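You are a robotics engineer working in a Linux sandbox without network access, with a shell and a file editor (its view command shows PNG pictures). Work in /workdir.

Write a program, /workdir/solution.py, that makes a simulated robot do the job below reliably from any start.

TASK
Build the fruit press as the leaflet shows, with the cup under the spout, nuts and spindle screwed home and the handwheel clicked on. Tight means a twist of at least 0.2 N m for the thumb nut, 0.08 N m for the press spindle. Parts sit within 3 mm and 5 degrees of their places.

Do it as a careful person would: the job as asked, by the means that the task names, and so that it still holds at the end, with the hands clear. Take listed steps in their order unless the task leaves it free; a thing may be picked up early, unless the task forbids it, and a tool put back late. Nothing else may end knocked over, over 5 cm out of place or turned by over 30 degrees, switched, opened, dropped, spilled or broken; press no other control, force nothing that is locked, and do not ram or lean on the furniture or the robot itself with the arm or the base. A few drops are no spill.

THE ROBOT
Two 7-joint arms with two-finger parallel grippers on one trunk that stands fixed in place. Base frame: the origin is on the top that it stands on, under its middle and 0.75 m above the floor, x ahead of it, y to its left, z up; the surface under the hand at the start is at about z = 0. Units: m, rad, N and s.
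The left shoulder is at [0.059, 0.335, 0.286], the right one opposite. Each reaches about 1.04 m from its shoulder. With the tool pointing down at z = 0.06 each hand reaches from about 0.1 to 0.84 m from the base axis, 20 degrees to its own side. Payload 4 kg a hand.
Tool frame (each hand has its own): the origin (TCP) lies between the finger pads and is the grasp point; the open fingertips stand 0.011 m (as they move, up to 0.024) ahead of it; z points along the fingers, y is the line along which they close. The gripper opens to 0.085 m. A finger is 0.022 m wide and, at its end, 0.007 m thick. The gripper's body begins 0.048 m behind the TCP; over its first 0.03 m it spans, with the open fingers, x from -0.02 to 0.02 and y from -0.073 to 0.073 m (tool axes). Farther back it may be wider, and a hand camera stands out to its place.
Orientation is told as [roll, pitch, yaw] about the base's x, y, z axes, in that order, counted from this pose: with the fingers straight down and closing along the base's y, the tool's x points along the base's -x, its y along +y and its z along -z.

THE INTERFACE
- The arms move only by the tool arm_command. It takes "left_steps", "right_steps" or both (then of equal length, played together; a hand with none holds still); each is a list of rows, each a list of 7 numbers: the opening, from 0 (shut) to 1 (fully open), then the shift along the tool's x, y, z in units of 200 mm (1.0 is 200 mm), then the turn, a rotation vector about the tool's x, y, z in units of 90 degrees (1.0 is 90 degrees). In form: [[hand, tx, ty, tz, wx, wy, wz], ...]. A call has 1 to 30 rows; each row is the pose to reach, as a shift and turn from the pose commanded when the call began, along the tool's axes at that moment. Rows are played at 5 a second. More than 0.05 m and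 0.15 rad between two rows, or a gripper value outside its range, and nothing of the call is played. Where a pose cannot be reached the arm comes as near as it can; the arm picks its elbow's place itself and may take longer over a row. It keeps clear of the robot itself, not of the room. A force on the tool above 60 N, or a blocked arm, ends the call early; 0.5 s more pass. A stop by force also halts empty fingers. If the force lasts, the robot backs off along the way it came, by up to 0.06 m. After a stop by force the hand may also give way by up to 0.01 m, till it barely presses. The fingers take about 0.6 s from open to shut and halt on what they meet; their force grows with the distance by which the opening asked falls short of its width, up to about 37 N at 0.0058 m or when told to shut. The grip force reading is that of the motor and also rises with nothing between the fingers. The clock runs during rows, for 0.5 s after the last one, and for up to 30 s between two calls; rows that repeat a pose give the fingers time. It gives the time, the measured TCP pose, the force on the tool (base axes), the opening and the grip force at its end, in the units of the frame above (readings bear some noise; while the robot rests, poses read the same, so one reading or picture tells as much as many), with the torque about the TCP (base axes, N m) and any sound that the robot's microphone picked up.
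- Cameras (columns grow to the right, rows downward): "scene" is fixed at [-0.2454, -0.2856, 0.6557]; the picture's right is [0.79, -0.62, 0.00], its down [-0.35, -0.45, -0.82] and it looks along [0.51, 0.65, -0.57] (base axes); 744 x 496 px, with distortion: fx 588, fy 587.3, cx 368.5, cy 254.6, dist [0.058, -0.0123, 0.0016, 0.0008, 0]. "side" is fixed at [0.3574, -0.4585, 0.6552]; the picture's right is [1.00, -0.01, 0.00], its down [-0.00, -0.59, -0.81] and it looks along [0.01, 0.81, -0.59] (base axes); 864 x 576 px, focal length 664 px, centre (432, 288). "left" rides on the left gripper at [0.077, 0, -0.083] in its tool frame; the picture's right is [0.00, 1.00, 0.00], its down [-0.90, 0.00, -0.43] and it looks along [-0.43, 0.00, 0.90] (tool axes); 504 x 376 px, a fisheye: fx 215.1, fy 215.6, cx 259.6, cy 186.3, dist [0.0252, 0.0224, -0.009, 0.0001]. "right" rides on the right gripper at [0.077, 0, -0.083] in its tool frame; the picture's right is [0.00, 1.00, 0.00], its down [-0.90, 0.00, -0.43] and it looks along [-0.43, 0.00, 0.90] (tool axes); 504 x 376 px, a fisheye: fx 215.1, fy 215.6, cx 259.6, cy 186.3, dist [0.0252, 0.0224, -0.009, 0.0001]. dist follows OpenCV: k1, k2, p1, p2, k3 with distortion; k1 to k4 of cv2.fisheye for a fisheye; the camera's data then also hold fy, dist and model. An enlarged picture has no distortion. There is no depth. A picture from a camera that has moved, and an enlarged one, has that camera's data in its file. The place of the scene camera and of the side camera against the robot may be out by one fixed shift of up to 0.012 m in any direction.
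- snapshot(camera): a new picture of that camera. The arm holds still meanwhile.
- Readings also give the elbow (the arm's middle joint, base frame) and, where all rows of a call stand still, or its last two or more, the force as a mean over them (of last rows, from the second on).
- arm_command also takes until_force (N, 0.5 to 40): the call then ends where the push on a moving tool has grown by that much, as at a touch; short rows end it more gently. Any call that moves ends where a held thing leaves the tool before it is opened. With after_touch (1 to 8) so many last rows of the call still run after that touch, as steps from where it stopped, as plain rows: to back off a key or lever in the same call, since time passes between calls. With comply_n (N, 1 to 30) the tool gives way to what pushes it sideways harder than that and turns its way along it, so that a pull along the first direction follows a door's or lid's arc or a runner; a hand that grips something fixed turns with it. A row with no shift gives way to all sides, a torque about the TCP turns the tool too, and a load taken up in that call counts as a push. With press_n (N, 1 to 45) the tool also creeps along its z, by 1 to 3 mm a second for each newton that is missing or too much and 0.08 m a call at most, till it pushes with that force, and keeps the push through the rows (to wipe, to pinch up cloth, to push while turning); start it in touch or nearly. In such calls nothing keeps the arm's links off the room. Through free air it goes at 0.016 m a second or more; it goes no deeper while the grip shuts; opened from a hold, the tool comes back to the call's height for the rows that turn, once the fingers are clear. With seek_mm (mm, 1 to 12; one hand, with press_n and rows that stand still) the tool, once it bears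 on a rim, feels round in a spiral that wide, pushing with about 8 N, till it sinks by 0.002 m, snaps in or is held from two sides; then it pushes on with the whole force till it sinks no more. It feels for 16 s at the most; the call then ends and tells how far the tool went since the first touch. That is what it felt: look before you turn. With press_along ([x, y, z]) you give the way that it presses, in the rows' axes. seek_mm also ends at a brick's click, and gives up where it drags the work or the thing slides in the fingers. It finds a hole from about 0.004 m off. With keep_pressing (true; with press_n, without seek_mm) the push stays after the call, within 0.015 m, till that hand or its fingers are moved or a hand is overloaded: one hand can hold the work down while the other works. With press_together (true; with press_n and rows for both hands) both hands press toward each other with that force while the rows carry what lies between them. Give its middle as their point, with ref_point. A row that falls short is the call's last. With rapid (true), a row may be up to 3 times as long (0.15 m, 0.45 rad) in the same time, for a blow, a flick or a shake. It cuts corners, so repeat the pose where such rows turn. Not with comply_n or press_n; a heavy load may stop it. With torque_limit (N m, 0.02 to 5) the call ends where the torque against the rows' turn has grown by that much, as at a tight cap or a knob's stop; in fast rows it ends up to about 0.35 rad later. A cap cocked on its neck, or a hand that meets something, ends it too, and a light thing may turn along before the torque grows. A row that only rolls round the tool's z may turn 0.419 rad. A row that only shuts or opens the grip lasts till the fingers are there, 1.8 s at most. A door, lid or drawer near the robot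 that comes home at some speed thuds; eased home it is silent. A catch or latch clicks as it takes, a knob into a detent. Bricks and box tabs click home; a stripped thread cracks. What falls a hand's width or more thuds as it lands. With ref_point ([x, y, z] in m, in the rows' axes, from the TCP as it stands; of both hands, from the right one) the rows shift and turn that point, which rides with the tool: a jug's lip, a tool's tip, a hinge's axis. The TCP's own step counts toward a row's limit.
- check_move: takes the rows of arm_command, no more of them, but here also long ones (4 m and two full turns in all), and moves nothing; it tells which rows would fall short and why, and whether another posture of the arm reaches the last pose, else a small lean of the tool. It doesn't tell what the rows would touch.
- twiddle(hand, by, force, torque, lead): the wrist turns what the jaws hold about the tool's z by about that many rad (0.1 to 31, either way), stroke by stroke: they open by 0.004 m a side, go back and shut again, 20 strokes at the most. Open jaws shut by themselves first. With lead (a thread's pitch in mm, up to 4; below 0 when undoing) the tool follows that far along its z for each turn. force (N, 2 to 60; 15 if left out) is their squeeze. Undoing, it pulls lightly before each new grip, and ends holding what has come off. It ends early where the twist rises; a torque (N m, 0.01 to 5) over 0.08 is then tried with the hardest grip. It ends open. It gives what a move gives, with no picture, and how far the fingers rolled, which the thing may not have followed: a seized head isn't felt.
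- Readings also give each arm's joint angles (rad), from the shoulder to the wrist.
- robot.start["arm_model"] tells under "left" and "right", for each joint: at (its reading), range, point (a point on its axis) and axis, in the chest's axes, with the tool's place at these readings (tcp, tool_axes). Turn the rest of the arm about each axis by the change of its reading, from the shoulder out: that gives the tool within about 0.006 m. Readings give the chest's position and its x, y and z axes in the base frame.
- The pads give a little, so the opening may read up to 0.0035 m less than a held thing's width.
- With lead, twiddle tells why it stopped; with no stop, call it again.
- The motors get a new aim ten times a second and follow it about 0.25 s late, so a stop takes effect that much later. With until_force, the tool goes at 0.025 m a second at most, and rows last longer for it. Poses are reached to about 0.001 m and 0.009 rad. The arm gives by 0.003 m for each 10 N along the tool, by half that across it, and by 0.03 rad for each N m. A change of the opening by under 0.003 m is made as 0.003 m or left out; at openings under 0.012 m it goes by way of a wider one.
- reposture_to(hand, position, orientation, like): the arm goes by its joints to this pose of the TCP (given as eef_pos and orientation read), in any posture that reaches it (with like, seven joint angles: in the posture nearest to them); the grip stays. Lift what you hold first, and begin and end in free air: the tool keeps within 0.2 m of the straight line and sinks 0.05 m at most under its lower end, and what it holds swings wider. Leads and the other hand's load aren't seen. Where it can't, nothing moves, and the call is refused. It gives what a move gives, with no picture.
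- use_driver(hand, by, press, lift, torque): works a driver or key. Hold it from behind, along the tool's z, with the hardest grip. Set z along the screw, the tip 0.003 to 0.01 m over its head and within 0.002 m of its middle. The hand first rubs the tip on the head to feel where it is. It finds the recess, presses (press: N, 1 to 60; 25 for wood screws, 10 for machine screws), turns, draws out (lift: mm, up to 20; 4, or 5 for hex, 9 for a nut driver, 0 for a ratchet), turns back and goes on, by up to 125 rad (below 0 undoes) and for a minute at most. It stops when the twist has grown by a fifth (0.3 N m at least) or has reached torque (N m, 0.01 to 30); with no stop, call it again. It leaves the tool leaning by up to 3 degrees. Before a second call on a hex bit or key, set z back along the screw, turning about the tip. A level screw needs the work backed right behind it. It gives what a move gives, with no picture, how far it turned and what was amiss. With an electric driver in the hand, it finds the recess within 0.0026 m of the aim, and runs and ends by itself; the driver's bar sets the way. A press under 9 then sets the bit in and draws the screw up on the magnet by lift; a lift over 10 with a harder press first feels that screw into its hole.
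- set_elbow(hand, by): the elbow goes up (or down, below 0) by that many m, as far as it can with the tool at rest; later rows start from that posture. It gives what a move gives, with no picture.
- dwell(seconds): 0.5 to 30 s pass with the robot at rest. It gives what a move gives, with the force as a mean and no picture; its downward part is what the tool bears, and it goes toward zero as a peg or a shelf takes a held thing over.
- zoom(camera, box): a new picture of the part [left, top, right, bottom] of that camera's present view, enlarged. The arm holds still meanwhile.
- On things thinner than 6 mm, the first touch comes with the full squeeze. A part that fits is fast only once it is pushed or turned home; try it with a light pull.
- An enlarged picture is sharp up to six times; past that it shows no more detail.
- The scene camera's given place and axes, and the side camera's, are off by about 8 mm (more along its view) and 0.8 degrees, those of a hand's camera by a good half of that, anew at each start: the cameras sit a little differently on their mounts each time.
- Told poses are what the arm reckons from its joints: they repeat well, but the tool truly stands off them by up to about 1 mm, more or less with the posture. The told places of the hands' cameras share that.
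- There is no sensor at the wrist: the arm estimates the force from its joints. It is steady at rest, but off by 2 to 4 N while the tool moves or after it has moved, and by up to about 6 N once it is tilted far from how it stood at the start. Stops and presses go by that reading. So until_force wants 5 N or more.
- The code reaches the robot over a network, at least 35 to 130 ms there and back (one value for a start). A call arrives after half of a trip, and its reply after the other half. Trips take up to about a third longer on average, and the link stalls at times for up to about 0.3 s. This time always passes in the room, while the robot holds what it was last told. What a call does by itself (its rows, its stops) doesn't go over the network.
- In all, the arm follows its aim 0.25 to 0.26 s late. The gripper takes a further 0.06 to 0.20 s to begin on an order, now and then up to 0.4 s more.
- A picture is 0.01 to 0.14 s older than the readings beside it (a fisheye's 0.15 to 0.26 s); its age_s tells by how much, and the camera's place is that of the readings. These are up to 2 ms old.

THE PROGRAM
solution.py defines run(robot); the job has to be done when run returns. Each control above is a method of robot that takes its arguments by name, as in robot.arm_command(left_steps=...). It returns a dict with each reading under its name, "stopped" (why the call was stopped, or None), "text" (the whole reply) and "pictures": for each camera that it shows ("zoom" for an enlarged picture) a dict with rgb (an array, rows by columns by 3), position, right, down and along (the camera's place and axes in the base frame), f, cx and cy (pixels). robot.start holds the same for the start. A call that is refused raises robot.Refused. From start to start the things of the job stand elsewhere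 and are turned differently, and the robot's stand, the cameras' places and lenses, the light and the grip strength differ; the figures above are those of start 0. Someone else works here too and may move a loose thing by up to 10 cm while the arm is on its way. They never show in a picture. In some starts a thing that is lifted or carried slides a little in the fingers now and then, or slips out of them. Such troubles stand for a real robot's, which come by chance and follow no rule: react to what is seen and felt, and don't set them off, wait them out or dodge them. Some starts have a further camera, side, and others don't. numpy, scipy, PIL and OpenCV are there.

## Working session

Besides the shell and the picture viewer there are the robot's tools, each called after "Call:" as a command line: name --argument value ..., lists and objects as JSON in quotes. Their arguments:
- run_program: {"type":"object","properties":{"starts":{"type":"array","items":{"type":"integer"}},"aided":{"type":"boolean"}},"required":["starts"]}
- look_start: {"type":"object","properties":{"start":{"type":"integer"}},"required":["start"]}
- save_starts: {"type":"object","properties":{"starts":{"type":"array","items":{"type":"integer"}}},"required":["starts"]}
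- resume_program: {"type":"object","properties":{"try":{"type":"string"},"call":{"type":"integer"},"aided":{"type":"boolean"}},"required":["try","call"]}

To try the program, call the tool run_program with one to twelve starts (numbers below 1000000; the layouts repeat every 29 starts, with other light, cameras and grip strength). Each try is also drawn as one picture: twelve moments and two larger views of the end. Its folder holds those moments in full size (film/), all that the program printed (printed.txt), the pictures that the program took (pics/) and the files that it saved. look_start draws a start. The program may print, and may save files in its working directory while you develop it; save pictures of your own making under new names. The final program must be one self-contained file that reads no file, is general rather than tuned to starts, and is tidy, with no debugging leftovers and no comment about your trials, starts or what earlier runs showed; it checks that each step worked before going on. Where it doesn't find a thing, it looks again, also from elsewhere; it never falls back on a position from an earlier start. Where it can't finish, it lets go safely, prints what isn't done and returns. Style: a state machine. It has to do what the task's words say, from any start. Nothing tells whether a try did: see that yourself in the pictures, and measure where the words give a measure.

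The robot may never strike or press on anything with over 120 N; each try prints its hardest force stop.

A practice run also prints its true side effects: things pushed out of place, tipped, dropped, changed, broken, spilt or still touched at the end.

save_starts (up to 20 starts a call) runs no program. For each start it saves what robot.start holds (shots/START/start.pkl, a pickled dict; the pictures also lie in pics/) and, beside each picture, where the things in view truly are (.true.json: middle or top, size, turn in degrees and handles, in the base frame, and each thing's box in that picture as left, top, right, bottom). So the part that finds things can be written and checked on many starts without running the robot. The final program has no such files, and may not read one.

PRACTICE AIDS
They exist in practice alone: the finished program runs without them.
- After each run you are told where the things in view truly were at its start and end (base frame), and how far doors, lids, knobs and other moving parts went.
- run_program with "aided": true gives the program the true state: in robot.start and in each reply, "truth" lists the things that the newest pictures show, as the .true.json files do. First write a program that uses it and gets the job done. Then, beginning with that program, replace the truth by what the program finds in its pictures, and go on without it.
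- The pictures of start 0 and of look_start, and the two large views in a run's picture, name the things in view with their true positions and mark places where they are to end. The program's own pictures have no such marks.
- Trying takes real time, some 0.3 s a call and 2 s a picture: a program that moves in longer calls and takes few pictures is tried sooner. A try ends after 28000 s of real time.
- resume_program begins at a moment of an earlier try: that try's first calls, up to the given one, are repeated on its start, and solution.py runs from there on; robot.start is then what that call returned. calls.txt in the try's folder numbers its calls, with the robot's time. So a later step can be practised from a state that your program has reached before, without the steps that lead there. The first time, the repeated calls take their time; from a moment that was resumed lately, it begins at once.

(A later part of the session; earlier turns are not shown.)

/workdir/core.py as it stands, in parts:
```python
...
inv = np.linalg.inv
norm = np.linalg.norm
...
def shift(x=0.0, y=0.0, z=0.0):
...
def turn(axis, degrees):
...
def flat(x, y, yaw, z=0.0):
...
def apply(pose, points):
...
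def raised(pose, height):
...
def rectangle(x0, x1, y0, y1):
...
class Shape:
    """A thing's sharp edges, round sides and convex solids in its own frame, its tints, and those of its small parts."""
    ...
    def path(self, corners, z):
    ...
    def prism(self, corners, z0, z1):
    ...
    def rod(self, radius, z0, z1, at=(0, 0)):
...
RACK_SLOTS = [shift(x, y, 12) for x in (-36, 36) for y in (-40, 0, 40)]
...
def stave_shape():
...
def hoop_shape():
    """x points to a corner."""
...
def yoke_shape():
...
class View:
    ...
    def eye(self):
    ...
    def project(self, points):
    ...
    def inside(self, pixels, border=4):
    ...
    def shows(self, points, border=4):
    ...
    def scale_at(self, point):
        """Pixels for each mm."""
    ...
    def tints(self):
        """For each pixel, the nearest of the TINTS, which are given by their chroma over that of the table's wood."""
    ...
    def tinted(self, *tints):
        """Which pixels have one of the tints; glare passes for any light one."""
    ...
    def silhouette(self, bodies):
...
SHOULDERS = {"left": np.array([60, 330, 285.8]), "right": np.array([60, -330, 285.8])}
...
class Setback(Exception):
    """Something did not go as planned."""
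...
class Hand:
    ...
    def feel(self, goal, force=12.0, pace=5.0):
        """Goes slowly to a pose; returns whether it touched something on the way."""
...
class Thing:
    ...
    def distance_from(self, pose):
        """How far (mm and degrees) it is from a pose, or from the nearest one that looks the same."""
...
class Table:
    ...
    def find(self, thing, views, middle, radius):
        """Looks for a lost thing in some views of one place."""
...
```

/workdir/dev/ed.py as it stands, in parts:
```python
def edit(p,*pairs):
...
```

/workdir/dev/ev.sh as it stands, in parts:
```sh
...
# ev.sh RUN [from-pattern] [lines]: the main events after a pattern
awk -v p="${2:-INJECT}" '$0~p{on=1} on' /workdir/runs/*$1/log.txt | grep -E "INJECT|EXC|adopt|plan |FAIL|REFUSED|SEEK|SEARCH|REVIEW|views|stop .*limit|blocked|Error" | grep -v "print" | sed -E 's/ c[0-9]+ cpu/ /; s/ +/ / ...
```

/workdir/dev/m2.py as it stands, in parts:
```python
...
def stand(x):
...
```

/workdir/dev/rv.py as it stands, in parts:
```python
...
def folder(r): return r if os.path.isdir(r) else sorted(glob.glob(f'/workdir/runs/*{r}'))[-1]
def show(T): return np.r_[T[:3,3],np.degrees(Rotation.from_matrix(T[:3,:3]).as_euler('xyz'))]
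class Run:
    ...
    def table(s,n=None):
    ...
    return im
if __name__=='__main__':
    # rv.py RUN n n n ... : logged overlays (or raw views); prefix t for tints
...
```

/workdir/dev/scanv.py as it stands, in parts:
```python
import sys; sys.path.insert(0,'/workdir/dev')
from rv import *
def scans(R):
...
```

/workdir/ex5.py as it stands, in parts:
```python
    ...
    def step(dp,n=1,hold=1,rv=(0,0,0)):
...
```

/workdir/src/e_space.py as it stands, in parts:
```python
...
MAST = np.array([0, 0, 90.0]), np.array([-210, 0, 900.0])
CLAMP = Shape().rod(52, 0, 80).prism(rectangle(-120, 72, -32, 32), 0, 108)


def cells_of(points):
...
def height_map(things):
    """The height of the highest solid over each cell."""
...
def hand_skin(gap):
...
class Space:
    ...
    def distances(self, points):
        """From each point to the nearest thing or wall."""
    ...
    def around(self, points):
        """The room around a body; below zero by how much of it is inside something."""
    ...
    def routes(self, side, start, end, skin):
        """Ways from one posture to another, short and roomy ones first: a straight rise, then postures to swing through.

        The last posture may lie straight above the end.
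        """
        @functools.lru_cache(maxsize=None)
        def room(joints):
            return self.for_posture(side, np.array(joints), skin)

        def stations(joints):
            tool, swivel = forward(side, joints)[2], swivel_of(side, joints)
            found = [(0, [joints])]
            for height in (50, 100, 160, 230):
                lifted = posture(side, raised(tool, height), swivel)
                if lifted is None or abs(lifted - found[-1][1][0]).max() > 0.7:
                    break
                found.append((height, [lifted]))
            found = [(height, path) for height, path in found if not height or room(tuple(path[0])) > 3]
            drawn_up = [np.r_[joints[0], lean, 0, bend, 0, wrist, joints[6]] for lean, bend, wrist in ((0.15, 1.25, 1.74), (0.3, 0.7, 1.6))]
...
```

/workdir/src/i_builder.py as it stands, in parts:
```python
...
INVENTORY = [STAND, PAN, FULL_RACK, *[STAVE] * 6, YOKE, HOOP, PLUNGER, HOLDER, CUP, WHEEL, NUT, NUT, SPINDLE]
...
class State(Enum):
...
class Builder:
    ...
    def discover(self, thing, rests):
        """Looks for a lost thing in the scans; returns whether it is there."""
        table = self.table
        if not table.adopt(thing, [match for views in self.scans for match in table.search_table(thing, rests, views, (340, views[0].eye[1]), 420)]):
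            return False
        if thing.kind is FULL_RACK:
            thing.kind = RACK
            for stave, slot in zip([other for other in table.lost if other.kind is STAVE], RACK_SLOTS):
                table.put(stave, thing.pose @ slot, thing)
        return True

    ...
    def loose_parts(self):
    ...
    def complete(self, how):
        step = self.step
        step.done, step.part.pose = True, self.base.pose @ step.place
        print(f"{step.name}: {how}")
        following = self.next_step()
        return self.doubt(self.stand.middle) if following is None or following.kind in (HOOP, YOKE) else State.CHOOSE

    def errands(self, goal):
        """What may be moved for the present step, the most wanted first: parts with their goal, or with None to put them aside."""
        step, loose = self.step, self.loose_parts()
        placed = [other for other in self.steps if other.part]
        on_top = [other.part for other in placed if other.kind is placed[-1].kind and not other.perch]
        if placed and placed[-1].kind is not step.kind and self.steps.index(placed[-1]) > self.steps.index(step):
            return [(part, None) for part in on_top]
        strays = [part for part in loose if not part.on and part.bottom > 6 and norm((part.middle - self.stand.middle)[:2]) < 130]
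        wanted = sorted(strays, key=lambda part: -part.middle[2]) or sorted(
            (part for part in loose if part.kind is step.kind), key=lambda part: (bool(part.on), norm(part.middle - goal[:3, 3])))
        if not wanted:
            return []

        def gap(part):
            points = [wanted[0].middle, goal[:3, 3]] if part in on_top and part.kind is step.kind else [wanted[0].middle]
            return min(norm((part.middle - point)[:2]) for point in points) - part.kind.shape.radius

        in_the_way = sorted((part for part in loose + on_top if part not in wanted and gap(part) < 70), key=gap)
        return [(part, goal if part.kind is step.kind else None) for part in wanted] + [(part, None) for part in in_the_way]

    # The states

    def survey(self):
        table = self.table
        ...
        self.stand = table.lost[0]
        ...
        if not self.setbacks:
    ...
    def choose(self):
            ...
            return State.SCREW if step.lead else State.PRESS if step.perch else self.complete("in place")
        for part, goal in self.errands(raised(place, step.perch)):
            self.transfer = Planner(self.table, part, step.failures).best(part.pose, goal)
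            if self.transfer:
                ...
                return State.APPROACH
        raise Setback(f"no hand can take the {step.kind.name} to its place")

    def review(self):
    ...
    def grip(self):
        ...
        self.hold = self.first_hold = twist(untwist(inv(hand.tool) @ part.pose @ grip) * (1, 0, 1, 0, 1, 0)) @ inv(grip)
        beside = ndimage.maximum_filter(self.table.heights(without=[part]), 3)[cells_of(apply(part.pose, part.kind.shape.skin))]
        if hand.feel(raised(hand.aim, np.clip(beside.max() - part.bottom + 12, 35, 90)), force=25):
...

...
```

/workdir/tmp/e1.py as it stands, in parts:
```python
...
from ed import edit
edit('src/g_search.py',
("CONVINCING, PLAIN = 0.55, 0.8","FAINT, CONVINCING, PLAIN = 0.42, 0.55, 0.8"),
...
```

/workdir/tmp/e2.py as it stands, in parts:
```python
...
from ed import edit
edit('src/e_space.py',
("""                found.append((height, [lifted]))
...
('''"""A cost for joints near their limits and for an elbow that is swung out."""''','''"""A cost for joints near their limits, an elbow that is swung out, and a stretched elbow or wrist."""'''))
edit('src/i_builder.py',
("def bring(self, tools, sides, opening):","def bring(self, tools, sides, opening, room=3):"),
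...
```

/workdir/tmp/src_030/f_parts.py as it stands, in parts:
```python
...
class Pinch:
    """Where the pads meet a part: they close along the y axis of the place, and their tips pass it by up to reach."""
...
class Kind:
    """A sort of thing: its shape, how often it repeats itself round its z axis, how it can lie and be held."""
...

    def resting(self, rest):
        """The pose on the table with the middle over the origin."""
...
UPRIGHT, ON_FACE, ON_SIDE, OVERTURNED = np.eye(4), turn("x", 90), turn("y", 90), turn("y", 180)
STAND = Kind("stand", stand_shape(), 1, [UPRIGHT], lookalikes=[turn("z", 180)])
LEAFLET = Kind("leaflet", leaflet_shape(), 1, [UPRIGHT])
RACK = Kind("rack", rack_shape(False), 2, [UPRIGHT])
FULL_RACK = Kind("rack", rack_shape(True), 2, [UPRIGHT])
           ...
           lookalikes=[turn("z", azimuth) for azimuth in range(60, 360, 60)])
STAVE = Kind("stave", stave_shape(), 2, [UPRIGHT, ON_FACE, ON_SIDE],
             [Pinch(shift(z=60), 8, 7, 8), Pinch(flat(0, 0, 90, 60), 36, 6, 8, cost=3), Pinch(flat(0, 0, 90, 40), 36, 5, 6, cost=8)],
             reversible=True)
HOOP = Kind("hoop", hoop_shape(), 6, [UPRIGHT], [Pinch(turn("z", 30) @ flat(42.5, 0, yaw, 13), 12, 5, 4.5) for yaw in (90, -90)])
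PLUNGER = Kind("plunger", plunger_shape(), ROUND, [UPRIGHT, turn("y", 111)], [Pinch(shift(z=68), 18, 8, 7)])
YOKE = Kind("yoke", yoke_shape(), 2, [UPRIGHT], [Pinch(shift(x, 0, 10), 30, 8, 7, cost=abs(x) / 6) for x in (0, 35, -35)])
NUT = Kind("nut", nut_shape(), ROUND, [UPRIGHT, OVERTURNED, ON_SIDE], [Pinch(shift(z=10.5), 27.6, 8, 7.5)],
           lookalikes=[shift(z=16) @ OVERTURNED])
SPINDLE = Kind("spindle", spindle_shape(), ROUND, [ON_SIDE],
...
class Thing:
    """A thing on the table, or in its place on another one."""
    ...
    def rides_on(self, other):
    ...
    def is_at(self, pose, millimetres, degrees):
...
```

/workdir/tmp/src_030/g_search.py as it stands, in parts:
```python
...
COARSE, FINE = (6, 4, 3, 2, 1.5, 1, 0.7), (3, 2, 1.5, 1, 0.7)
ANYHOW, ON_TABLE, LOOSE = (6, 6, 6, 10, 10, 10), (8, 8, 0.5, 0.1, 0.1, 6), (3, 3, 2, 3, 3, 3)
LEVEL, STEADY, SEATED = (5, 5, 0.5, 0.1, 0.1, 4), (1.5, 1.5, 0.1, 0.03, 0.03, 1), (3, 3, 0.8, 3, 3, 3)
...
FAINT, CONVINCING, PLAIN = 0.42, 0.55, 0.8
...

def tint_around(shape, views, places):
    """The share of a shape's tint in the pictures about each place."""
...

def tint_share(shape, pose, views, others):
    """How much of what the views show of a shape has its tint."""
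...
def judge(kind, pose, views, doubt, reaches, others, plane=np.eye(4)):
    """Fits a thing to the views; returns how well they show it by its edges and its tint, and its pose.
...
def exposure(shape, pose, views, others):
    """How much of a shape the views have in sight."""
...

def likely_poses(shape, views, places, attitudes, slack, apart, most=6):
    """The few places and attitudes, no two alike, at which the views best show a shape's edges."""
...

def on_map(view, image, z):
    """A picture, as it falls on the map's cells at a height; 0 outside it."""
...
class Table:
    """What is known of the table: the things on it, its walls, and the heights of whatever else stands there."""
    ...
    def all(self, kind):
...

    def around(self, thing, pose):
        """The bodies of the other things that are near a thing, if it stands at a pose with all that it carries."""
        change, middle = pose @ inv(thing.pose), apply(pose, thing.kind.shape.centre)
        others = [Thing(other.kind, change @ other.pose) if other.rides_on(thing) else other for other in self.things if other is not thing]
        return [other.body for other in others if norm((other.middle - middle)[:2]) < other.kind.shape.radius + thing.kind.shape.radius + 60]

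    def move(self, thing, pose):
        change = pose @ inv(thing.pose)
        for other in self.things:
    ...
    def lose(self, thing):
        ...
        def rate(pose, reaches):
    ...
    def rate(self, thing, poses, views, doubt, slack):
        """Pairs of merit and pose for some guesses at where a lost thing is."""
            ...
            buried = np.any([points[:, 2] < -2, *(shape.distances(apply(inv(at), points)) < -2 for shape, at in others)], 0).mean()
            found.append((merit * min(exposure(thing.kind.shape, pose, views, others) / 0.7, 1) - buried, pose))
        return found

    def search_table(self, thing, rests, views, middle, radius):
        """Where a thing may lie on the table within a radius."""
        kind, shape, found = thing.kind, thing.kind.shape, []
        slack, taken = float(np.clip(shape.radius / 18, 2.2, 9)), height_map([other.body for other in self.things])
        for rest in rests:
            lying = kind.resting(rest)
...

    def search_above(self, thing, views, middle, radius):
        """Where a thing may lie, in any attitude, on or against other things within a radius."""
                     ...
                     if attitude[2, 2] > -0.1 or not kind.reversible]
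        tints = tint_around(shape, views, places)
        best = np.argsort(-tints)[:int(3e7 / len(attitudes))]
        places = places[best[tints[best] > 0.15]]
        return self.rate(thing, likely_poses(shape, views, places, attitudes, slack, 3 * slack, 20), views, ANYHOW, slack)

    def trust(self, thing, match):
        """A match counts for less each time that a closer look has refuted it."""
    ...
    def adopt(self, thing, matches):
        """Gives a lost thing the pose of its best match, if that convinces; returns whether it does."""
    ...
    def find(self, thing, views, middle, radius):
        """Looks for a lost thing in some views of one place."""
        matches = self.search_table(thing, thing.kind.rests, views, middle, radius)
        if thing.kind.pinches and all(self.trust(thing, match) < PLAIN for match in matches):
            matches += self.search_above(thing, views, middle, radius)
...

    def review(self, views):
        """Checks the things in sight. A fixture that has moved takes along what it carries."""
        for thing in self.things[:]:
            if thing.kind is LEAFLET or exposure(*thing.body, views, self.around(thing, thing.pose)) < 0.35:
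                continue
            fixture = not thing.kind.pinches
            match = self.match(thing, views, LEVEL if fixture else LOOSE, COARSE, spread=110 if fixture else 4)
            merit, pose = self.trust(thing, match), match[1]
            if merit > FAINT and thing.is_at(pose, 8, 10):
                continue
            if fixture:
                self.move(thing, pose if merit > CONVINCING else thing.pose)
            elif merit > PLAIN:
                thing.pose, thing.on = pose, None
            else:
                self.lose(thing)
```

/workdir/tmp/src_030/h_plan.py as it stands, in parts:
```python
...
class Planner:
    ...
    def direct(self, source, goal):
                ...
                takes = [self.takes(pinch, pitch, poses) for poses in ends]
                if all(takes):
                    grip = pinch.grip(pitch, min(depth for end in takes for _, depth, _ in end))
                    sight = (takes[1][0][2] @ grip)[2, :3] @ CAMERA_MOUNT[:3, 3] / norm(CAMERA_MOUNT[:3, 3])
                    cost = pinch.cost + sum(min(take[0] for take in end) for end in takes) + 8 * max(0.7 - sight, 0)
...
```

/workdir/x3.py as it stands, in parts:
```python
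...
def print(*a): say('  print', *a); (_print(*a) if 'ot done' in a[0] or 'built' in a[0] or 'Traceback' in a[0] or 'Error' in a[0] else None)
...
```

View /workdir/tmp/m.png

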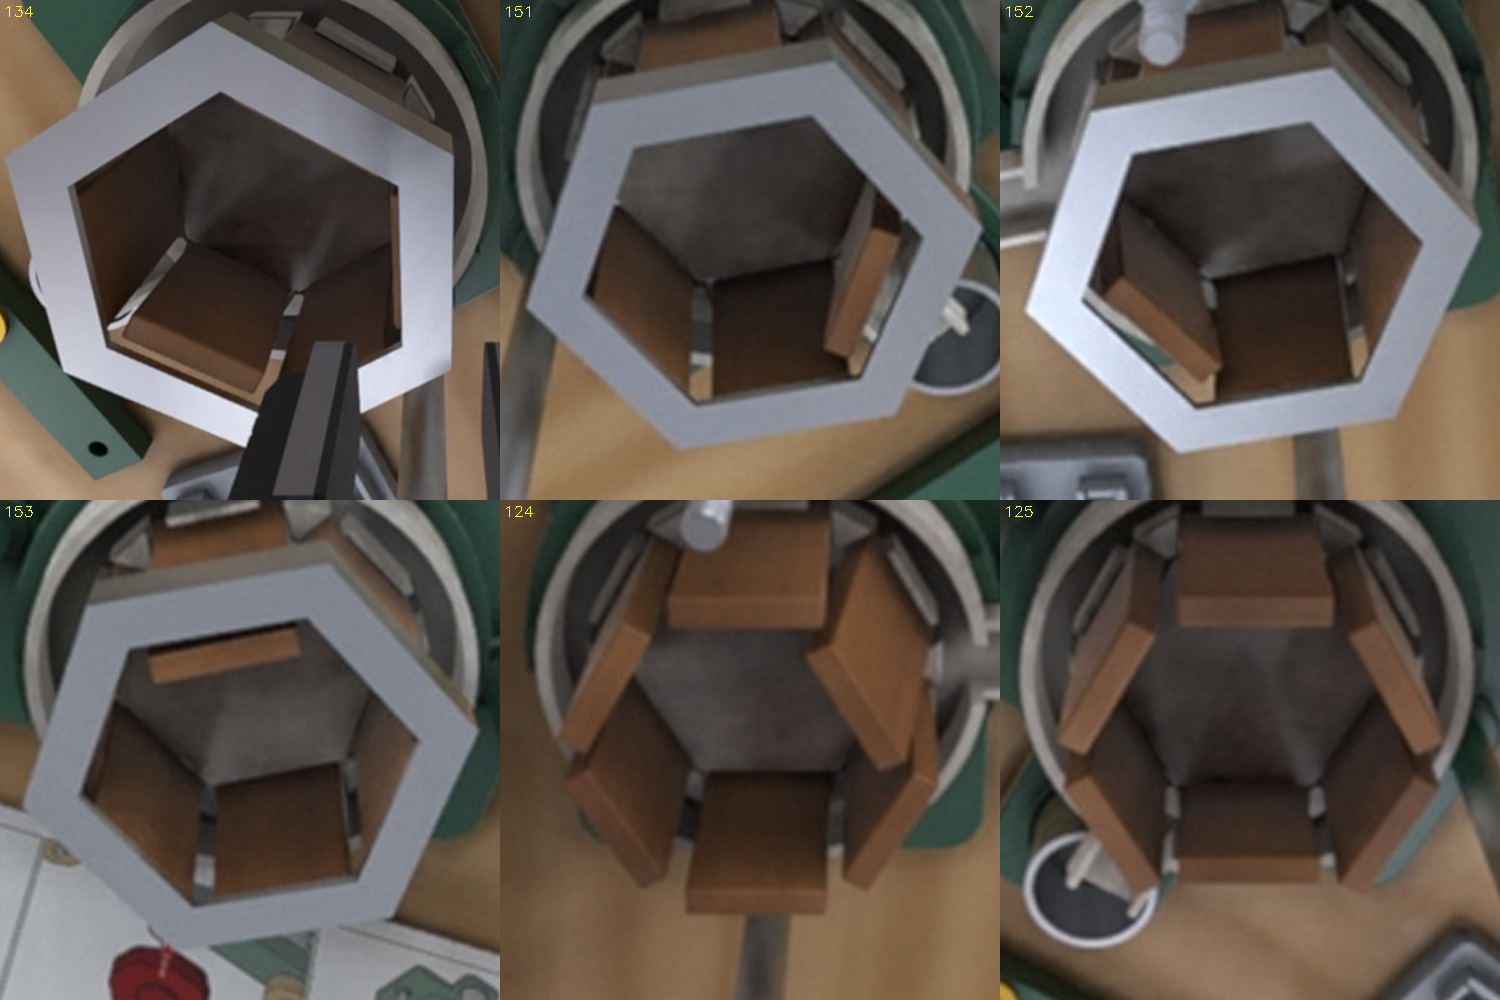

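```bash
cd /workdir; cat > tmp/e3.py <<'E'
import sys; sys.path.insert(0,'/workdir/dev')
from ed import edit
edit('src/e_space.py',
("""CLAMP = Shape().rod(52, 0, 80).prism(rectangle(-120, 72, -32, 32), 0, 108)
""","""CLAMP = Shape().rod(52, 0, 80).prism(rectangle(-120, 72, -32, 32), 0, 108)
COLUMNS = Shape().rod(45, 0, 330, SHOULDERS["left"][:2]).rod(45, 0, 330, SHOULDERS["right"][:2])
"""))
edit('src/f_parts.py',
("""    def resting(self, rest):""",'''    @functools.lru_cache(maxsize=None)
    def admits(self, pinch, pitch, depth):
        """Whether the open hand is clear of it in a grip."""
        return self.shape.distances(apply(pinch.grip(pitch, depth), hand_skin(pinch.opening))).min() > -0.5

    def resting(self, rest):'''),
(("STAVE = Kind(","PLUNGER = Kind("),'''STAVE = Kind("stave", stave_shape(), 2, [UPRIGHT, ON_FACE, ON_SIDE],
             [Pinch(shift(z=60), 8, 7, 8), Pinch(flat(0, 0, 90, 60), 36, 6, 8, cost=3), Pinch(flat(0, 0, 90, 40), 36, 5, 6, cost=8),
              Pinch(shift(z=35) @ ON_FACE, 70, 5, 6, cost=10)],
             reversible=True)
HOOP = Kind("hoop", hoop_shape(), 6, [UPRIGHT, OVERTURNED, ON_FACE],
            [Pinch(turn("z", 30) @ flat(42.5, 0, yaw, z), 12, 5, 4.5, cost) for z, cost in ((13, 0), (6, 6)) for yaw in (90, -90)],
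            lookalikes=[shift(z=16) @ OVERTURNED])
'''),
(("YOKE = Kind(","NUT = Kind("),'''YOKE = Kind("yoke", yoke_shape(), 2, [UPRIGHT, OVERTURNED, ON_FACE, ON_SIDE],
            [*(Pinch(shift(x, 0, 10), 30, 8, 7, cost=abs(x) / 6) for x in (0, 35, -35)),
             *(Pinch(shift(x, 0, 8) @ ON_FACE, 16, 8, 7, cost=6) for x in (30, -30))])
'''))
edit('src/h_plan.py',
("""                if all(takes):
                    grip = pinch.grip(pitch, min(depth for end in takes for _, depth, _ in end))
""","""                depth = min((depth for end in takes for _, depth, _ in end), default=0)
                if all(takes) and self.kind.admits(pinch, pitch, round(depth)):
                    grip = pinch.grip(pitch, depth)
"""))
edit('src/g_search.py',
(("def tint_around(","def tint_share("),'''def tint_around(shape, views, places, known=()):
    """The share of a shape's tint in the pictures about each place; where known bodies explain it, it counts less."""
    total, count = np.zeros((2, len(places)))
    for view in views:
        pixels = view.project(places)
        shown = view.inside(pixels, 0)
        if shown.any():
            size = int(min(1.2 * shape.radius * view.scale_at(places[shown].mean(0)), 400)) + 1
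            columns, rows = np.int32(pixels[shown]).T
            total[shown] += cv2.blur(view.tinted(*shape.tints) * (1 - 0.7 * view.silhouette(known)), (size, size))[rows, columns]
            count[shown] += 1
    return total / np.maximum(count, 1)


'''),
(("    def around(self, thing, pose):","    def move(self"),'''    def around(self, thing, pose):
        """The other bodies that are near a thing, if it stands at a pose with all that it carries."""
        change, middle = pose @ inv(thing.pose), apply(pose, thing.kind.shape.centre)
        others = [Thing(other.kind, change @ other.pose) if other.rides_on(thing) else other for other in self.things if other is not thing]
        near = [other.body for other in others if norm((other.middle - middle)[:2]) < other.kind.shape.radius + thing.kind.shape.radius + 60]
        return near + [(CLAMP, shift()), (COLUMNS, shift())] * bool(middle[0] < 150)

'''),
("""        slack, taken = float(np.clip(shape.radius / 18, 2.2, 9)), height_map([other.body for other in self.things])
""","""        slack, taken = slack_for(shape), height_map([other.body for other in self.things])
"""),
("""def on_map(view""",'''def slack_for(shape):
    """How coarsely (mm) the table may be searched for a shape."""
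    return float(np.clip(shape.radius / 18, 2.2, 9))


def on_map(view'''),
("""    def search_above(self""",'''    def search_scans(self, thing, rests, scans):
        """Where a thing may lie on the table; a match counts by how well the other lookouts bear it out."""
        shape, found = thing.kind.shape, []
        matches = [match for views in scans for match in self.search_table(thing, rests, views, (340, views[0].eye[1]), 420)]
        for merit, pose in sorted(matches, key=lambda match: -match[0])[:12]:
            others = self.around(thing, pose)
            merits = [self.rate(thing, [pose], views, ON_TABLE, slack_for(shape))[0][0] for views in scans if exposure(shape, pose, views, others) > 0.7]
            found.append(((merit + np.median(merits + [merit / 2] * (len(merits) < 2))) / 2, pose))
        return found

    def search_above(self'''),
("""        tints = tint_around(shape, views, places)
        best = np.argsort(-tints)[:int(3e7 / len(attitudes))]
        places = places[best[tints[best] > 0.15]]
""","""        tints = tint_around(shape, views, places, [other.body for other in self.things if other.kind.shape.tints == shape.tints])
        best = np.argsort(-tints)[:int(1e7 / len(attitudes))]
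        places = places[best[tints[best] > 0.1]]
"""),
("""        matches = self.search_table(thing, thing.kind.rests, views, middle, radius)
        if thing.kind.pinches and all(""","""        matches = self.search_table(thing, thing.kind.rests, views, middle, radius) + self.rate(thing, [thing.pose], views, LOOSE, 3)
        if all("""),
(("    def review(self, views):",None),'''    def review(self, views):
        """Checks the things in sight. A fixture that has moved takes along what it carries."""
        for thing in self.things[:]:
            others, fixture = self.around(thing, thing.pose), not thing.kind.pinches
            in_sight = 0 if thing.kind is LEAFLET else exposure(*thing.body, views, others)
            if in_sight < 0.35:
                continue
            match = self.match(thing, views, LEVEL if fixture else LOOSE, COARSE, spread=110 if fixture else 4)
            if match[0] < PLAIN and not fixture:
                leaning = [judge(thing.kind, thing.pose @ turn(axis, lean), views, LOOSE, COARSE, others) for axis in "xy" for lean in (10, -10)]
                match = max([match, *(rival for rival in leaning if rival[0] > match[0] + 0.15)], key=lambda rival: rival[0])
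            merit, pose = self.trust(thing, match), match[1]
            if merit > FAINT and thing.is_at(pose, 8, 7):
                continue
            if fixture:
                self.move(thing, pose if merit > CONVINCING else thing.pose)
            elif merit > PLAIN:
                thing.pose, thing.on = pose, None
            elif in_sight > 0.7 or not thing.on:
                self.refuted.append(Thing(thing.kind, thing.pose))
                self.lose(thing)
'''))
edit('src/i_builder.py',
("table.adopt(thing, [match for views in self.scans for match in table.search_table(thing, rests, views, (340, views[0].eye[1]), 420)])","table.adopt(thing, table.search_scans(thing, rests, self.scans))"),
("following.kind in (HOOP, YOKE)","following.kind is HOOP"),
(("        step, loose = self.step, self.loose_parts()","    # The states"),'''        step, loose = self.step, self.loose_parts()
        placed = [other for other in self.steps if other.part]
        later = [other.part for other in self.steps[self.steps.index(step):] if other.part]
        on_top = [other.part for other in placed if other.kind is placed[-1].kind and not other.perch]
        if later and later[-1].kind is not step.kind:
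            return [(part, None) for part in on_top]
        strays = [part for part in loose if not part.on and part.bottom > 6 and norm((part.middle - self.stand.middle)[:2]) < 130]
        wanted = sorted(strays, key=lambda part: -part.middle[2]) or sorted(
            (part for part in loose if part.kind is step.kind), key=lambda part: (bool(part.on), norm(part.middle - goal[:3, 3])))
        if not wanted:
            return []

        def gap(part):
            if part in later and not strays:
                return norm((part.middle - goal[:3, 3])[:2])
            return wanted[0].kind.shape.distances(apply(inv(wanted[0].pose) @ part.pose, part.kind.shape.skin)).min()

        in_the_way = sorted((part for part in loose + (on_top if strays else later) if part not in wanted and gap(part) < 50), key=gap)
        return [(part, goal if part.kind is step.kind else None) for part in wanted] + [(part, None) for part in in_the_way]

'''),
("""        for part, goal in self.errands(raised(place, step.perch)):
""","""        errands = self.errands(raised(place, step.perch))
        for part, goal in errands:
"""),
("""        raise Setback(f"no hand can take the {step.kind.name} to its place")""",
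"""        self.part = errands[0][0] if errands else None
        step.attempts += 2
        raise Setback(f"no hand can take the {step.kind.name} to its place")"""),
("""        beside = ndimage""","""        if part.kind is STAVE and self.transfer.final and part.is_at(self.goal, 9, 16):
            hand.feel(self.goal @ inv(self.hold), pace=2)
            part.pose = self.goal
            return State.CHECK
        beside = ndimage"""),
)
E
python3 tmp/e3.py && python3 build.py x2.py x3.py
cat > dev/surv.py <<'E'
# surv.py RUN... : take_stock offline; compares with the logged poses
import sys,time; sys.path.insert(0,'/workdir/dev')
from scanv import *
from multiprocessing import Pool
def job(r):
    R=Run(r); S=scans(R)[-7:]; old=R.table(); tb=Table(); tb.corner=old.corner; tb.things=[t for t in old.things if t.kind in (STAND,LEAFLET)]; out=[]; t0=time.process_time()
    for k in [k for k in INVENTORY[1:] if k is not STAVE]:
        t=Thing(k,shift()); tb.lost.append(t); m=sorted(tb.search_scans(t,k.rests[:1],S),key=lambda m:-m[0]); ok=tb.adopt(t,m)
        nxt=[a for a,p in m if norm(apply(p,k.shape.centre)-t.middle)>(25 if k is not FULL_RACK else 15) and not (k is NUT and any(o.is_at(p,8,90) for o in old.all(NUT)))]
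        if k is FULL_RACK: t.kind=RACK; tb.things+=[Thing(STAVE,t.pose@s,t) for s in RACK_SLOTS]
        same=ok and any(o.is_at(t.pose,6,8) for o in old.things if o.kind is t.kind)
        out.append(f"{k.name[:3]} {m[0][0]*100 if m else 0:.0f}/{max(nxt,default=0)*100:.0f}{'' if same else '!!'}")
    return f'{r[-11:]} '+' '.join(out)+f' {time.process_time()-t0:.0f}s'
with Pool(2) as p:
    for s in p.imap(job,sys.argv[1:]): print(s,flush=True)
E
export OMP_NUM_THREADS=1 OPENCV_FOR_THREADS_NUM=1; python3 dev/surv.py runs/031_start{0,2,3,9,19} runs/030_start{5,13,14,15,16,17,18} runs/028_start{1,4,6,7,8,10}
```

```text
2042 lines
/031_start0 pan 96/0 rac 86/60 yok 92/57 hoo 95/40 plu 96/38 hol 96/49 cup 89/43 han 90/0 nut 98/50 nut 97/50 spi 67/62!! 80s
/031_start2 pan 95/0 rac 85/63 yok 93/58 hoo 85/34 plu 92/36 hol 97/46 cup 92/42 han 90/0 nut 97/37 nut 97/37 spi 86/52 51s
/031_start3 pan 90/84 rac 84/58 yok 92/58 hoo 95/37 plu 98/41 hol 96/61 cup 97/57 han 89/0 nut 99/30 nut 97/30 spi 78/52 57s
/031_start9 pan 94/0 rac 87/61 yok 90/54 hoo 93/37 plu 96/44 hol 95/55 cup 94/46 han 84/0 nut 98/36 nut 96/36 spi 83/58 54s
031_start19 pan 94/0 rac 86/60 yok 94/58 hoo 94/36 plu 94/37 hol 98/50 cup 92/53 han 88/0 nut 99/43 nut 98/43 spi 84/59 72s
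/030_start5 pan 97/0 rac 89/62 yok 99/60 hoo 96/32 plu 97/37 hol 99/48 cup 97/45 han 92/0 nut 99/45 nut 98/45 spi 85/56 60s
030_start13 pan 86/0 rac 82/64 yok 89/52 hoo 84/34 plu 91/41 hol 96/58 cup 89/51 han 85/0 nut 99/50 nut 97/50 spi 81/58 62s
030_start14 pan 95/0 rac 88/65 yok 97/64 hoo 96/35 plu 96/39 hol 95/55 cup 90/48 han 87/0 nut 98/39 nut 97/39 spi 85/57 62s
030_start15 pan 94/86 rac 90/68 yok 95/72 hoo 95/39 plu 92/44 hol 96/52 cup 96/50 han 89/0 nut 99/42 nut 97/42 spi 83/52 71s
030_start16 pan 87/0 rac 86/63 yok 89/58 hoo 90/38 plu 86/40 hol 93/54 cup 86/50 han 85/0 nut 96/36 nut 94/36 spi 74/49 64s
030_start17 pan 95/0 rac 87/61 yok 95/64 hoo 95/36 plu 95/39 hol 98/49 cup 98/51 han 91/0 nut 99/45 nut 96/45 spi 86/63 61s
030_start18 pan 91/0 rac 86/65 yok 95/54 hoo 97/38 plu 91/42 hol 98/58 cup 96/54 han 89/38 nut 98/55 nut 96/55 spi 72/57 81s
/028_start1 pan 93/85 rac 84/60 yok 90/54 hoo 92/36 plu 96/38 hol 96/59 cup 95/54 han 87/0 nut 98/43 nut 96/43 spi 82/60 59s
/028_start4 pan 95/0 rac 87/65 yok 95/63 hoo 90/32 plu 97/48 hol 99/54 cup 92/42 han 88/0 nut 97/43 nut 97/43 spi 81/58 54s
/028_start6 pan 95/0 rac 88/66 yok 93/61 hoo 96/41 plu 95/46 hol 99/53 cup 92/46 han 91/0 nut 99/53 nut 97/53 spi 87/55 61s
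/028_start7 pan 95/0 rac 86/60 yok 96/57 hoo 84/35 plu 94/40 hol 98/57 cup 90/46 han 88/0 nut 98/39 nut 97/39 spi 80/52 55s
/028_start8 pan 96/0 rac 89/65 yok 89/69 hoo 88/37 plu 97/45 hol 98/54 cup 71/54 han 92/0 nut 98/51 nut 97/51 spi 86/59 48s
028_start10 pan 95/0 rac 87/64 yok 91/58 hoo 95/30 plu 95/38 hol 99/46 cup 94/46 han 86/0 nut 98/45 nut 95/45 spi 88/54 35s
```

```bash
cd /workdir; cat > tmp/e4.py <<'E'
import sys; sys.path.insert(0,'/workdir/dev')
from ed import edit
edit('src/g_search.py',
("def likely_poses(",'''def crowding(shape, pose, views, others):
    """How much of what the views show right round a shape is neither the table nor a known thing."""
    strange = []
    for view in views:
        if view.shows(apply(pose, shape.centre)):
            gaps = cv2.distanceTransform(np.uint8(~view.silhouette([(shape, pose)])), cv2.DIST_L2, 3) / view.scale_at(pose[:3, 3])
            strange.extend(~view.tinted("wood", "oak")[(abs(gaps - 7) < 3) & ~view.silhouette([view.gripper, *others])])
    return sum(strange) / max(len(strange), 1)


def likely_poses('''),
("""            found.append((merit * min(exposure(thing.kind.shape, pose, views, others) / 0.7, 1) - buried, pose))
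""","""            merit *= min(exposure(thing.kind.shape, pose, views, others) / 0.7, 1)
            found.append((merit - buried - 0.35 * crowding(thing.kind.shape, pose, views, others), pose))
"""))
E
python3 tmp/e4.py && python3 build.py x2.py x3.py; export OMP_NUM_THREADS=1 OPENCV_FOR_THREADS_NUM=1; python3 dev/surv.py runs/031_start{0,3} runs/030_start{13,16,17,18} runs/028_start{1,8}
```

```text
2053 lines
/031_start0 pan 96/0 rac 86/53 yok 92/55 hoo 95/24 plu 96/37 hol 96/42 cup 89/31 han 90/0 nut 98/33 nut 97/33 spi 67/61!! 94s
/031_start3 pan 90/82 rac 84/52 yok 92/55 hoo 95/21 plu 98/34 hol 91/46 cup 97/38 han 89/0 nut 99/30 nut 97/30 spi 77/47 64s
030_start13 pan 86/0 rac 82/54 yok 89/49 hoo 84/22 plu 91/37 hol 96/45 cup 89/32 han 85/0 nut 99/36 nut 97/36 spi 81/37 69s
030_start16 pan 87/0 rac 86/59 yok 89/56 hoo 90/23 plu 85/39 hol 93/48 cup 86/34 han 85/0 nut 96/34 nut 94/34 spi 74/37 72s
030_start17 pan 95/84 rac 87/53 yok 95/63 hoo 95/21 plu 95/37 hol 98/49 cup 98/20 han 91/0 nut 99/44 nut 96/44 spi 86/40 67s
030_start18 pan 91/0 rac 86/56 yok 95/51 hoo 97/22 plu 91/41 hol 98/51 cup 96/42 han 89/10 nut 98/38 nut 96/38 spi 72/42 87s
/028_start1 pan 93/0 rac 84/54 yok 90/51 hoo 92/21 plu 96/37 hol 96/59 cup 95/42 han 87/0 nut 98/41 nut 96/41 spi 82/35 68s
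/028_start8 pan 96/0 rac 88/53 yok 89/67 hoo 88/21 plu 96/33 hol 98/51 cup 71/45 han 92/0 nut 98/40 nut 97/40 spi 85/50 80s
```

```bash
cd /workdir; cat > dev/rev.py <<'E'
# rev.py RUN:index,index ... : reviews offline (index into the run's reviews); prints what changes
import sys,time; sys.path.insert(0,'/workdir/dev')
from rv import *
import core
from multiprocessing import Pool
def reviews(r):
    out=[]
    for l in open(folder(r)+'/log.txt'):
        if ' REVIEW ' in l: p=np.array(l.split('[')[-1].strip(' ]\n').split(),float)
        if ' views ' in l: out.append((eval(l.split('views')[1]),p))
    return out
def job(a):
    r,(ns,point)=a; R=Run(r); tb=R.table(ns[-1]); views=[R.view(n) for n in ns]; before={t:(t.pose,t.on) for t in tb.things}; t0=time.process_time(); out=[]
    adopt=tb.adopt
    def ad(thing,m):
        m=sorted(m,key=lambda m:-m[0]); out.append(f"adopt {thing.kind.name} {m[0][0]:.2f} {show(m[0][1]).round().astype(int).tolist()} next {[round(float(k),2) for k,p in m if norm(apply(p,thing.kind.shape.centre)-apply(m[0][1],thing.kind.shape.centre))>15][:2]}"); return adopt(thing,m)
    tb.adopt=ad
    tb.review(views)
    for t,(p,on) in before.items():
        if t in tb.lost: out.append(f'LOST {t.kind.name}')
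        elif not np.allclose(p,t.pose): out.append(f'MOVED {t.kind.name} %.0f/%.0f'%t.distance_from(p))
    if FIND:
        for t in tb.lost[:]:
            if t.kind.pinches: tb.find(t,views,point,210)
    return f'{r} v{ns[-1]} {time.process_time()-t0:.0f}s '+'; '.join(out)
if __name__=='__main__':
    FIND='-n' not in sys.argv; jobs=[]
    for a in sys.argv[1:]:
        if a=='-n': continue
        r,_,k=a.partition(':'); vs=reviews(r); jobs+=[(r,v) for i,v in enumerate(vs) if not k or str(i) in k.split(',') or f'v{v[0][-1]}' in k.split(',')]
    with Pool(2) as p:
        for s in p.imap(job,jobs): print(s,flush=True)
E
export OMP_NUM_THREADS=1 OPENCV_FOR_THREADS_NUM=1; python3 dev/rev.py -n 030_start{5,11,13,14,15,16,17,18} 031_start3 031_start2:0,1,2,3 031_start9:0,1,2,3,4,5,6,7,8 | grep -E "LOST|MOVED|rror"
```

```text
030_start13 v122 1s LOST hoop
030_start15 v179 1s LOST nut
031_start3 v110 4s MOVED rack 9/0
031_start2 v110 8s MOVED stave 5/10
031_start2 v126 7s MOVED stave 4/9
031_start2 v153 6s MOVED rack 13/0
031_start9 v149 3s MOVED nut 1/8
```

```bash
cd /workdir && ls && wc -l src/*.py && cat x3.py && cat x2.py && cat build.py && cat src_run.py
```

```text
__pycache__
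build.py
core.py
dev
dev0.py
dev1.py
ex1.py
ex2.py
ex3.py
ex4.py
ex5.py
mont.py
pics
runs
shots
solution.py
src
src_run.py
start0
tmp
x0.py
x1.py
x2.py
x3.py
  103 src/a_geometry.py
  261 src/b_shapes.py
  272 src/c_vision.py
  172 src/d_arms.py
  137 src/e_space.py
  163 src/f_parts.py
  293 src/g_search.py
  145 src/h_plan.py
  507 src/i_builder.py
 2053 total

# ---- development: quiet prints, and parts let go on purpose during the swing to practise the recovery
DROP, MOST, DROP_SPAN, DROP_KINDS = 0.25, 4, (0.03, 1.0), 'cup pan stave hoop plunger yoke nut spindle handwheel'
RNG = np.random.default_rng()
_print = print
def print(*a): say('  print', *a); (_print(*a) if 'ot done' in a[0] or 'built' in a[0] or 'Traceback' in a[0] or 'Error' in a[0] else None)
_travel = Builder.travel
def travel(s, joints):
    hand = s.hand
    if hand.held_width and LOG.setdefault('drops', 0) < MOST and s.part.kind.name in DROP_KINDS and RNG.random() < DROP * (0.4 if s.part.kind is STAVE else 1):
        route = next(s.space().routes(hand.side, hand.joints, joints, s.skin()), None)
        if route:
            LOG['drops'] += 1; s.parked.discard(hand.side)
            if route[0]: hand.move(raised(hand.aim, route[0]), settle=0)
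            path = [hand.joints, *route[1]]; lengths = np.r_[0, np.cumsum([norm(forward(hand.side, a)[2][:3, 3] - forward(hand.side, b)[2][:3, 3]) + 1 for a, b in zip(path, path[1:])])]
            share = RNG.uniform(*DROP_SPAN); at = share * lengths[-1]
            for a, b, l0, l1 in zip(path, path[1:], lengths, lengths[1:]):
                if l0 < at:
                    end = a + (b - a) * min((at - l0) / (l1 - l0), 1); pieces = int((abs(end - a) / 0.9).max()) + 1
                    for k in range(1, pieces + 1): hand.swing(a + (end - a) * k / pieces)
            say('  INJECT', s.part.kind.name, '%.2f' % share, show(hand.tool @ s.hold))
            for o in (min(hand.gap + 22, 85), 0): r = s.robot.arm_command(**{f'{hand.side}_steps': [[o / 85, 0, 0, 0, 0, 0, 0]] * 4})
            hand.read(r); raise Slipped('injected')
    return _travel(s, joints)
Builder.travel = travel


# ---- development logging (not part of the final program)
import pickle, time, os, sys, traceback, warnings
warnings.filterwarnings('ignore', 'Gimbal')
np.set_printoptions(precision=1, suppress=True, linewidth=220)
LOG = dict(n=0, t=0.0, b=None, calls=0, merits=[])
def say(*a):
    with open('log.txt', 'a') as f: f.write(f"[{LOG['t']:.0f} c{LOG['calls']} cpu{time.process_time():.0f}] " + ' '.join(str(x) for x in a) + '\n')
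def show(T): return np.r_[T[:3, 3], np.degrees(Rotation.from_matrix(T[:3, :3]).as_euler('xyz'))]
def diff(A, B):
    d = untwist(inv(A) @ B); return np.r_[d[:3], np.degrees(d[3:])]
def pack(v): return dict(tool=v.tool, gap=v.gap, focal=v.focal, middle=v.middle, side=v.side, png=cv2.imencode('.jpg', v.rgb, [1, 96, cv2.IMWRITE_JPEG_SAMPLING_FACTOR, cv2.IMWRITE_JPEG_SAMPLING_FACTOR_444])[1])
def draw(v, items, others=(), reach=1):
    im = np.ascontiguousarray(v.rgb[..., ::-1]).copy()
    for shape, pose in items:
        m = Matches(v, shape, pose, reach, [*others, v.gripper]); ok = m.agreeing(pose)
        for u, k in zip(v.project(apply(pose, m.points)), ok): cv2.circle(im, tuple(int(a) for a in np.round(u * 16)), 14, (0, 255, 0) if k else (255, 0, 255), -1, cv2.LINE_AA, 4)
    return im
def snapshot_state(b):
    T = b.table.things
    return dict(things=[(t.kind.name, t.pose) for t in T], on=[T.index(t.on) if t.on in T else None for t in T], lost=[(t.kind.name, t.pose) for t in b.table.lost],
                corner=b.table.corner, err={s: h.lens.error.copy() for s, h in b.hands.items()}, done=[s.done for s in b.steps],
                joints={s: h.joints for s, h in b.hands.items()}, t=LOG['t'], calls=LOG['calls'])
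class Spy:
    def __init__(s, robot): s.r = robot; s.start = robot.start; s.Refused = robot.Refused
    def __getattr__(s, name):
        def call(**k):
            LOG['calls'] += 1
            try: r = getattr(s.r, name)(**k)
            except s.r.Refused as e: say('  REFUSED', name, str(e)[:200], np.round(LOG['b'].hand.joints, 2).tolist(), np.round(k.get('like', 0), 2).tolist()); raise
            LOG['t'] = r.get('time_s', LOG['t'])
            if 'truth' in r and name == 'zoom': LOG['truth'] = r['truth']
            if 'seek_mm' in k: say('  SEEK')
            if r.get('stopped') or r.get('heard'): say('  stop', name, (r.get('stopped') or '')[:110], 'heard', r.get('heard'))
            return r
        return call
_zoom = Hand.zoom
def zoom(s, box):
    v = _zoom(s, box); v.side = s.side; v.n = LOG['n'] = LOG['n'] + 1; LOG['last'] = v
    with open('views.pkl', 'ab') as f: pickle.dump(dict(pack(v), n=v.n, state=snapshot_state(LOG['b']), truth=LOG.pop('truth', None)), f)
    return v
Hand.zoom = zoom
_match = Table.match
def match(s, thing, views, doubt, *a, **k):
    LOG['merits'] = []; r = _match(s, thing, views, doubt, *a, **k); v = views[-1]; m = LOG['merits']
    what = 'many' if len(views) > 1 else 'base' if doubt is STEADY else 'held' if doubt is IN_HAND else 'measure'
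    say(f'  v{v.n}', what, thing.kind.name, 'OK' if r[0] > CONVINCING else 'FAIL', '%.2f' % r[0], '(%.2f %.2f of %d)' % (m[0], max(m[1:]), len(m) - 1) if m[1:] else '', 'd', diff(thing.pose, r[1]), '->', show(r[1]))
    if len(views) == 1: cv2.imwrite(f'v{v.n:03d}.jpg', draw(v, [(thing.kind.shape, r[1])], s.around(thing, r[1])))
    return r
Table.match = match
_judge = judge
def judge(*a, **k):
    r = _judge(*a, **k); LOG['merits'].append(r[0]); return r
_adopt = Table.adopt
def adopt(s, thing, matches):
    r = _adopt(s, thing, matches); m = sorted(matches, key=lambda m: -m[0])
    say('  adopt', r, thing.kind.name, *(('%.2f' % m[0][0], show(m[0][1]), 'next', ['%.2f' % k for k, p in m if norm(p[:3, 3] - m[0][1][:3, 3]) > 15][:2]) if m else ()))
    return r
Table.adopt = adopt
_review = Table.review
def review(s, views): say('  views', [v.n for v in views]); return _review(s, views)
Table.review = review
def wrap_state(name):
    f = getattr(Builder, name)
    def g(s):
        say(name.upper(), s.step.name if s.step else '', s.hand.side, s.doubts[0] if name == 'review' else '')
        try: r = f(s)
        except Exception as e: say('  EXC', type(e).__name__, e); raise
        if name == 'choose' and r is State.APPROACH:
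            t = s.transfer; lean = lambda P: round(np.degrees(np.arccos(min(1, -(P @ t.grip)[2, 2]))))
            say('  plan', s.step.name.replace(' ', '_'), s.part.kind.name, t.side, 'cost %.1f' % t.cost, 'w', t.pinch.width, 'lean', lean(t.source), lean(t.goal), '' if t.final else 'RELAY', show(t.source), show(t.goal))
        if name == 'calibrate': say('  lens', *[h.lens.error * [1, 1, 1, 1e3, 1e3, 1e3] for h in s.hands.values()], show(s.stand.pose), s.table.corner, np.round(LOG['merits'][-4:], 2).tolist())
        if name in ('take_stock', 'search'): pickle.dump(dict(snapshot_state(s), clutter=s.table.clutter.astype(np.uint16), lens={k: h.lens.data for k, h in s.hands.items()}), open(f'table{LOG["n"]}.pkl', 'wb'))
        return r
    setattr(Builder, name, g)
for _s in State: wrap_state(_s.name.lower())
def run(robot):
    b = LOG['b'] = Builder(Spy(robot))
    try: b.run()
    except Exception: say(traceback.format_exc()); print(traceback.format_exc()[-600:])
    say('END', *[f'\n    {t.kind.name} {show(t.pose)}' for t in b.table.things])
import glob,sys
src=''.join(open(f).read() for f in sorted(glob.glob('/workdir/src/*.py')))
open('/workdir/core.py','w').write(src)
extra=''.join('\n'+open(f).read() for f in sys.argv[1:])
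open('/workdir/solution.py','w').write(src.rstrip('\n')+'\n'+extra)
print(len(src.splitlines()),'lines')

def run(robot):
    Builder(robot).run()
```

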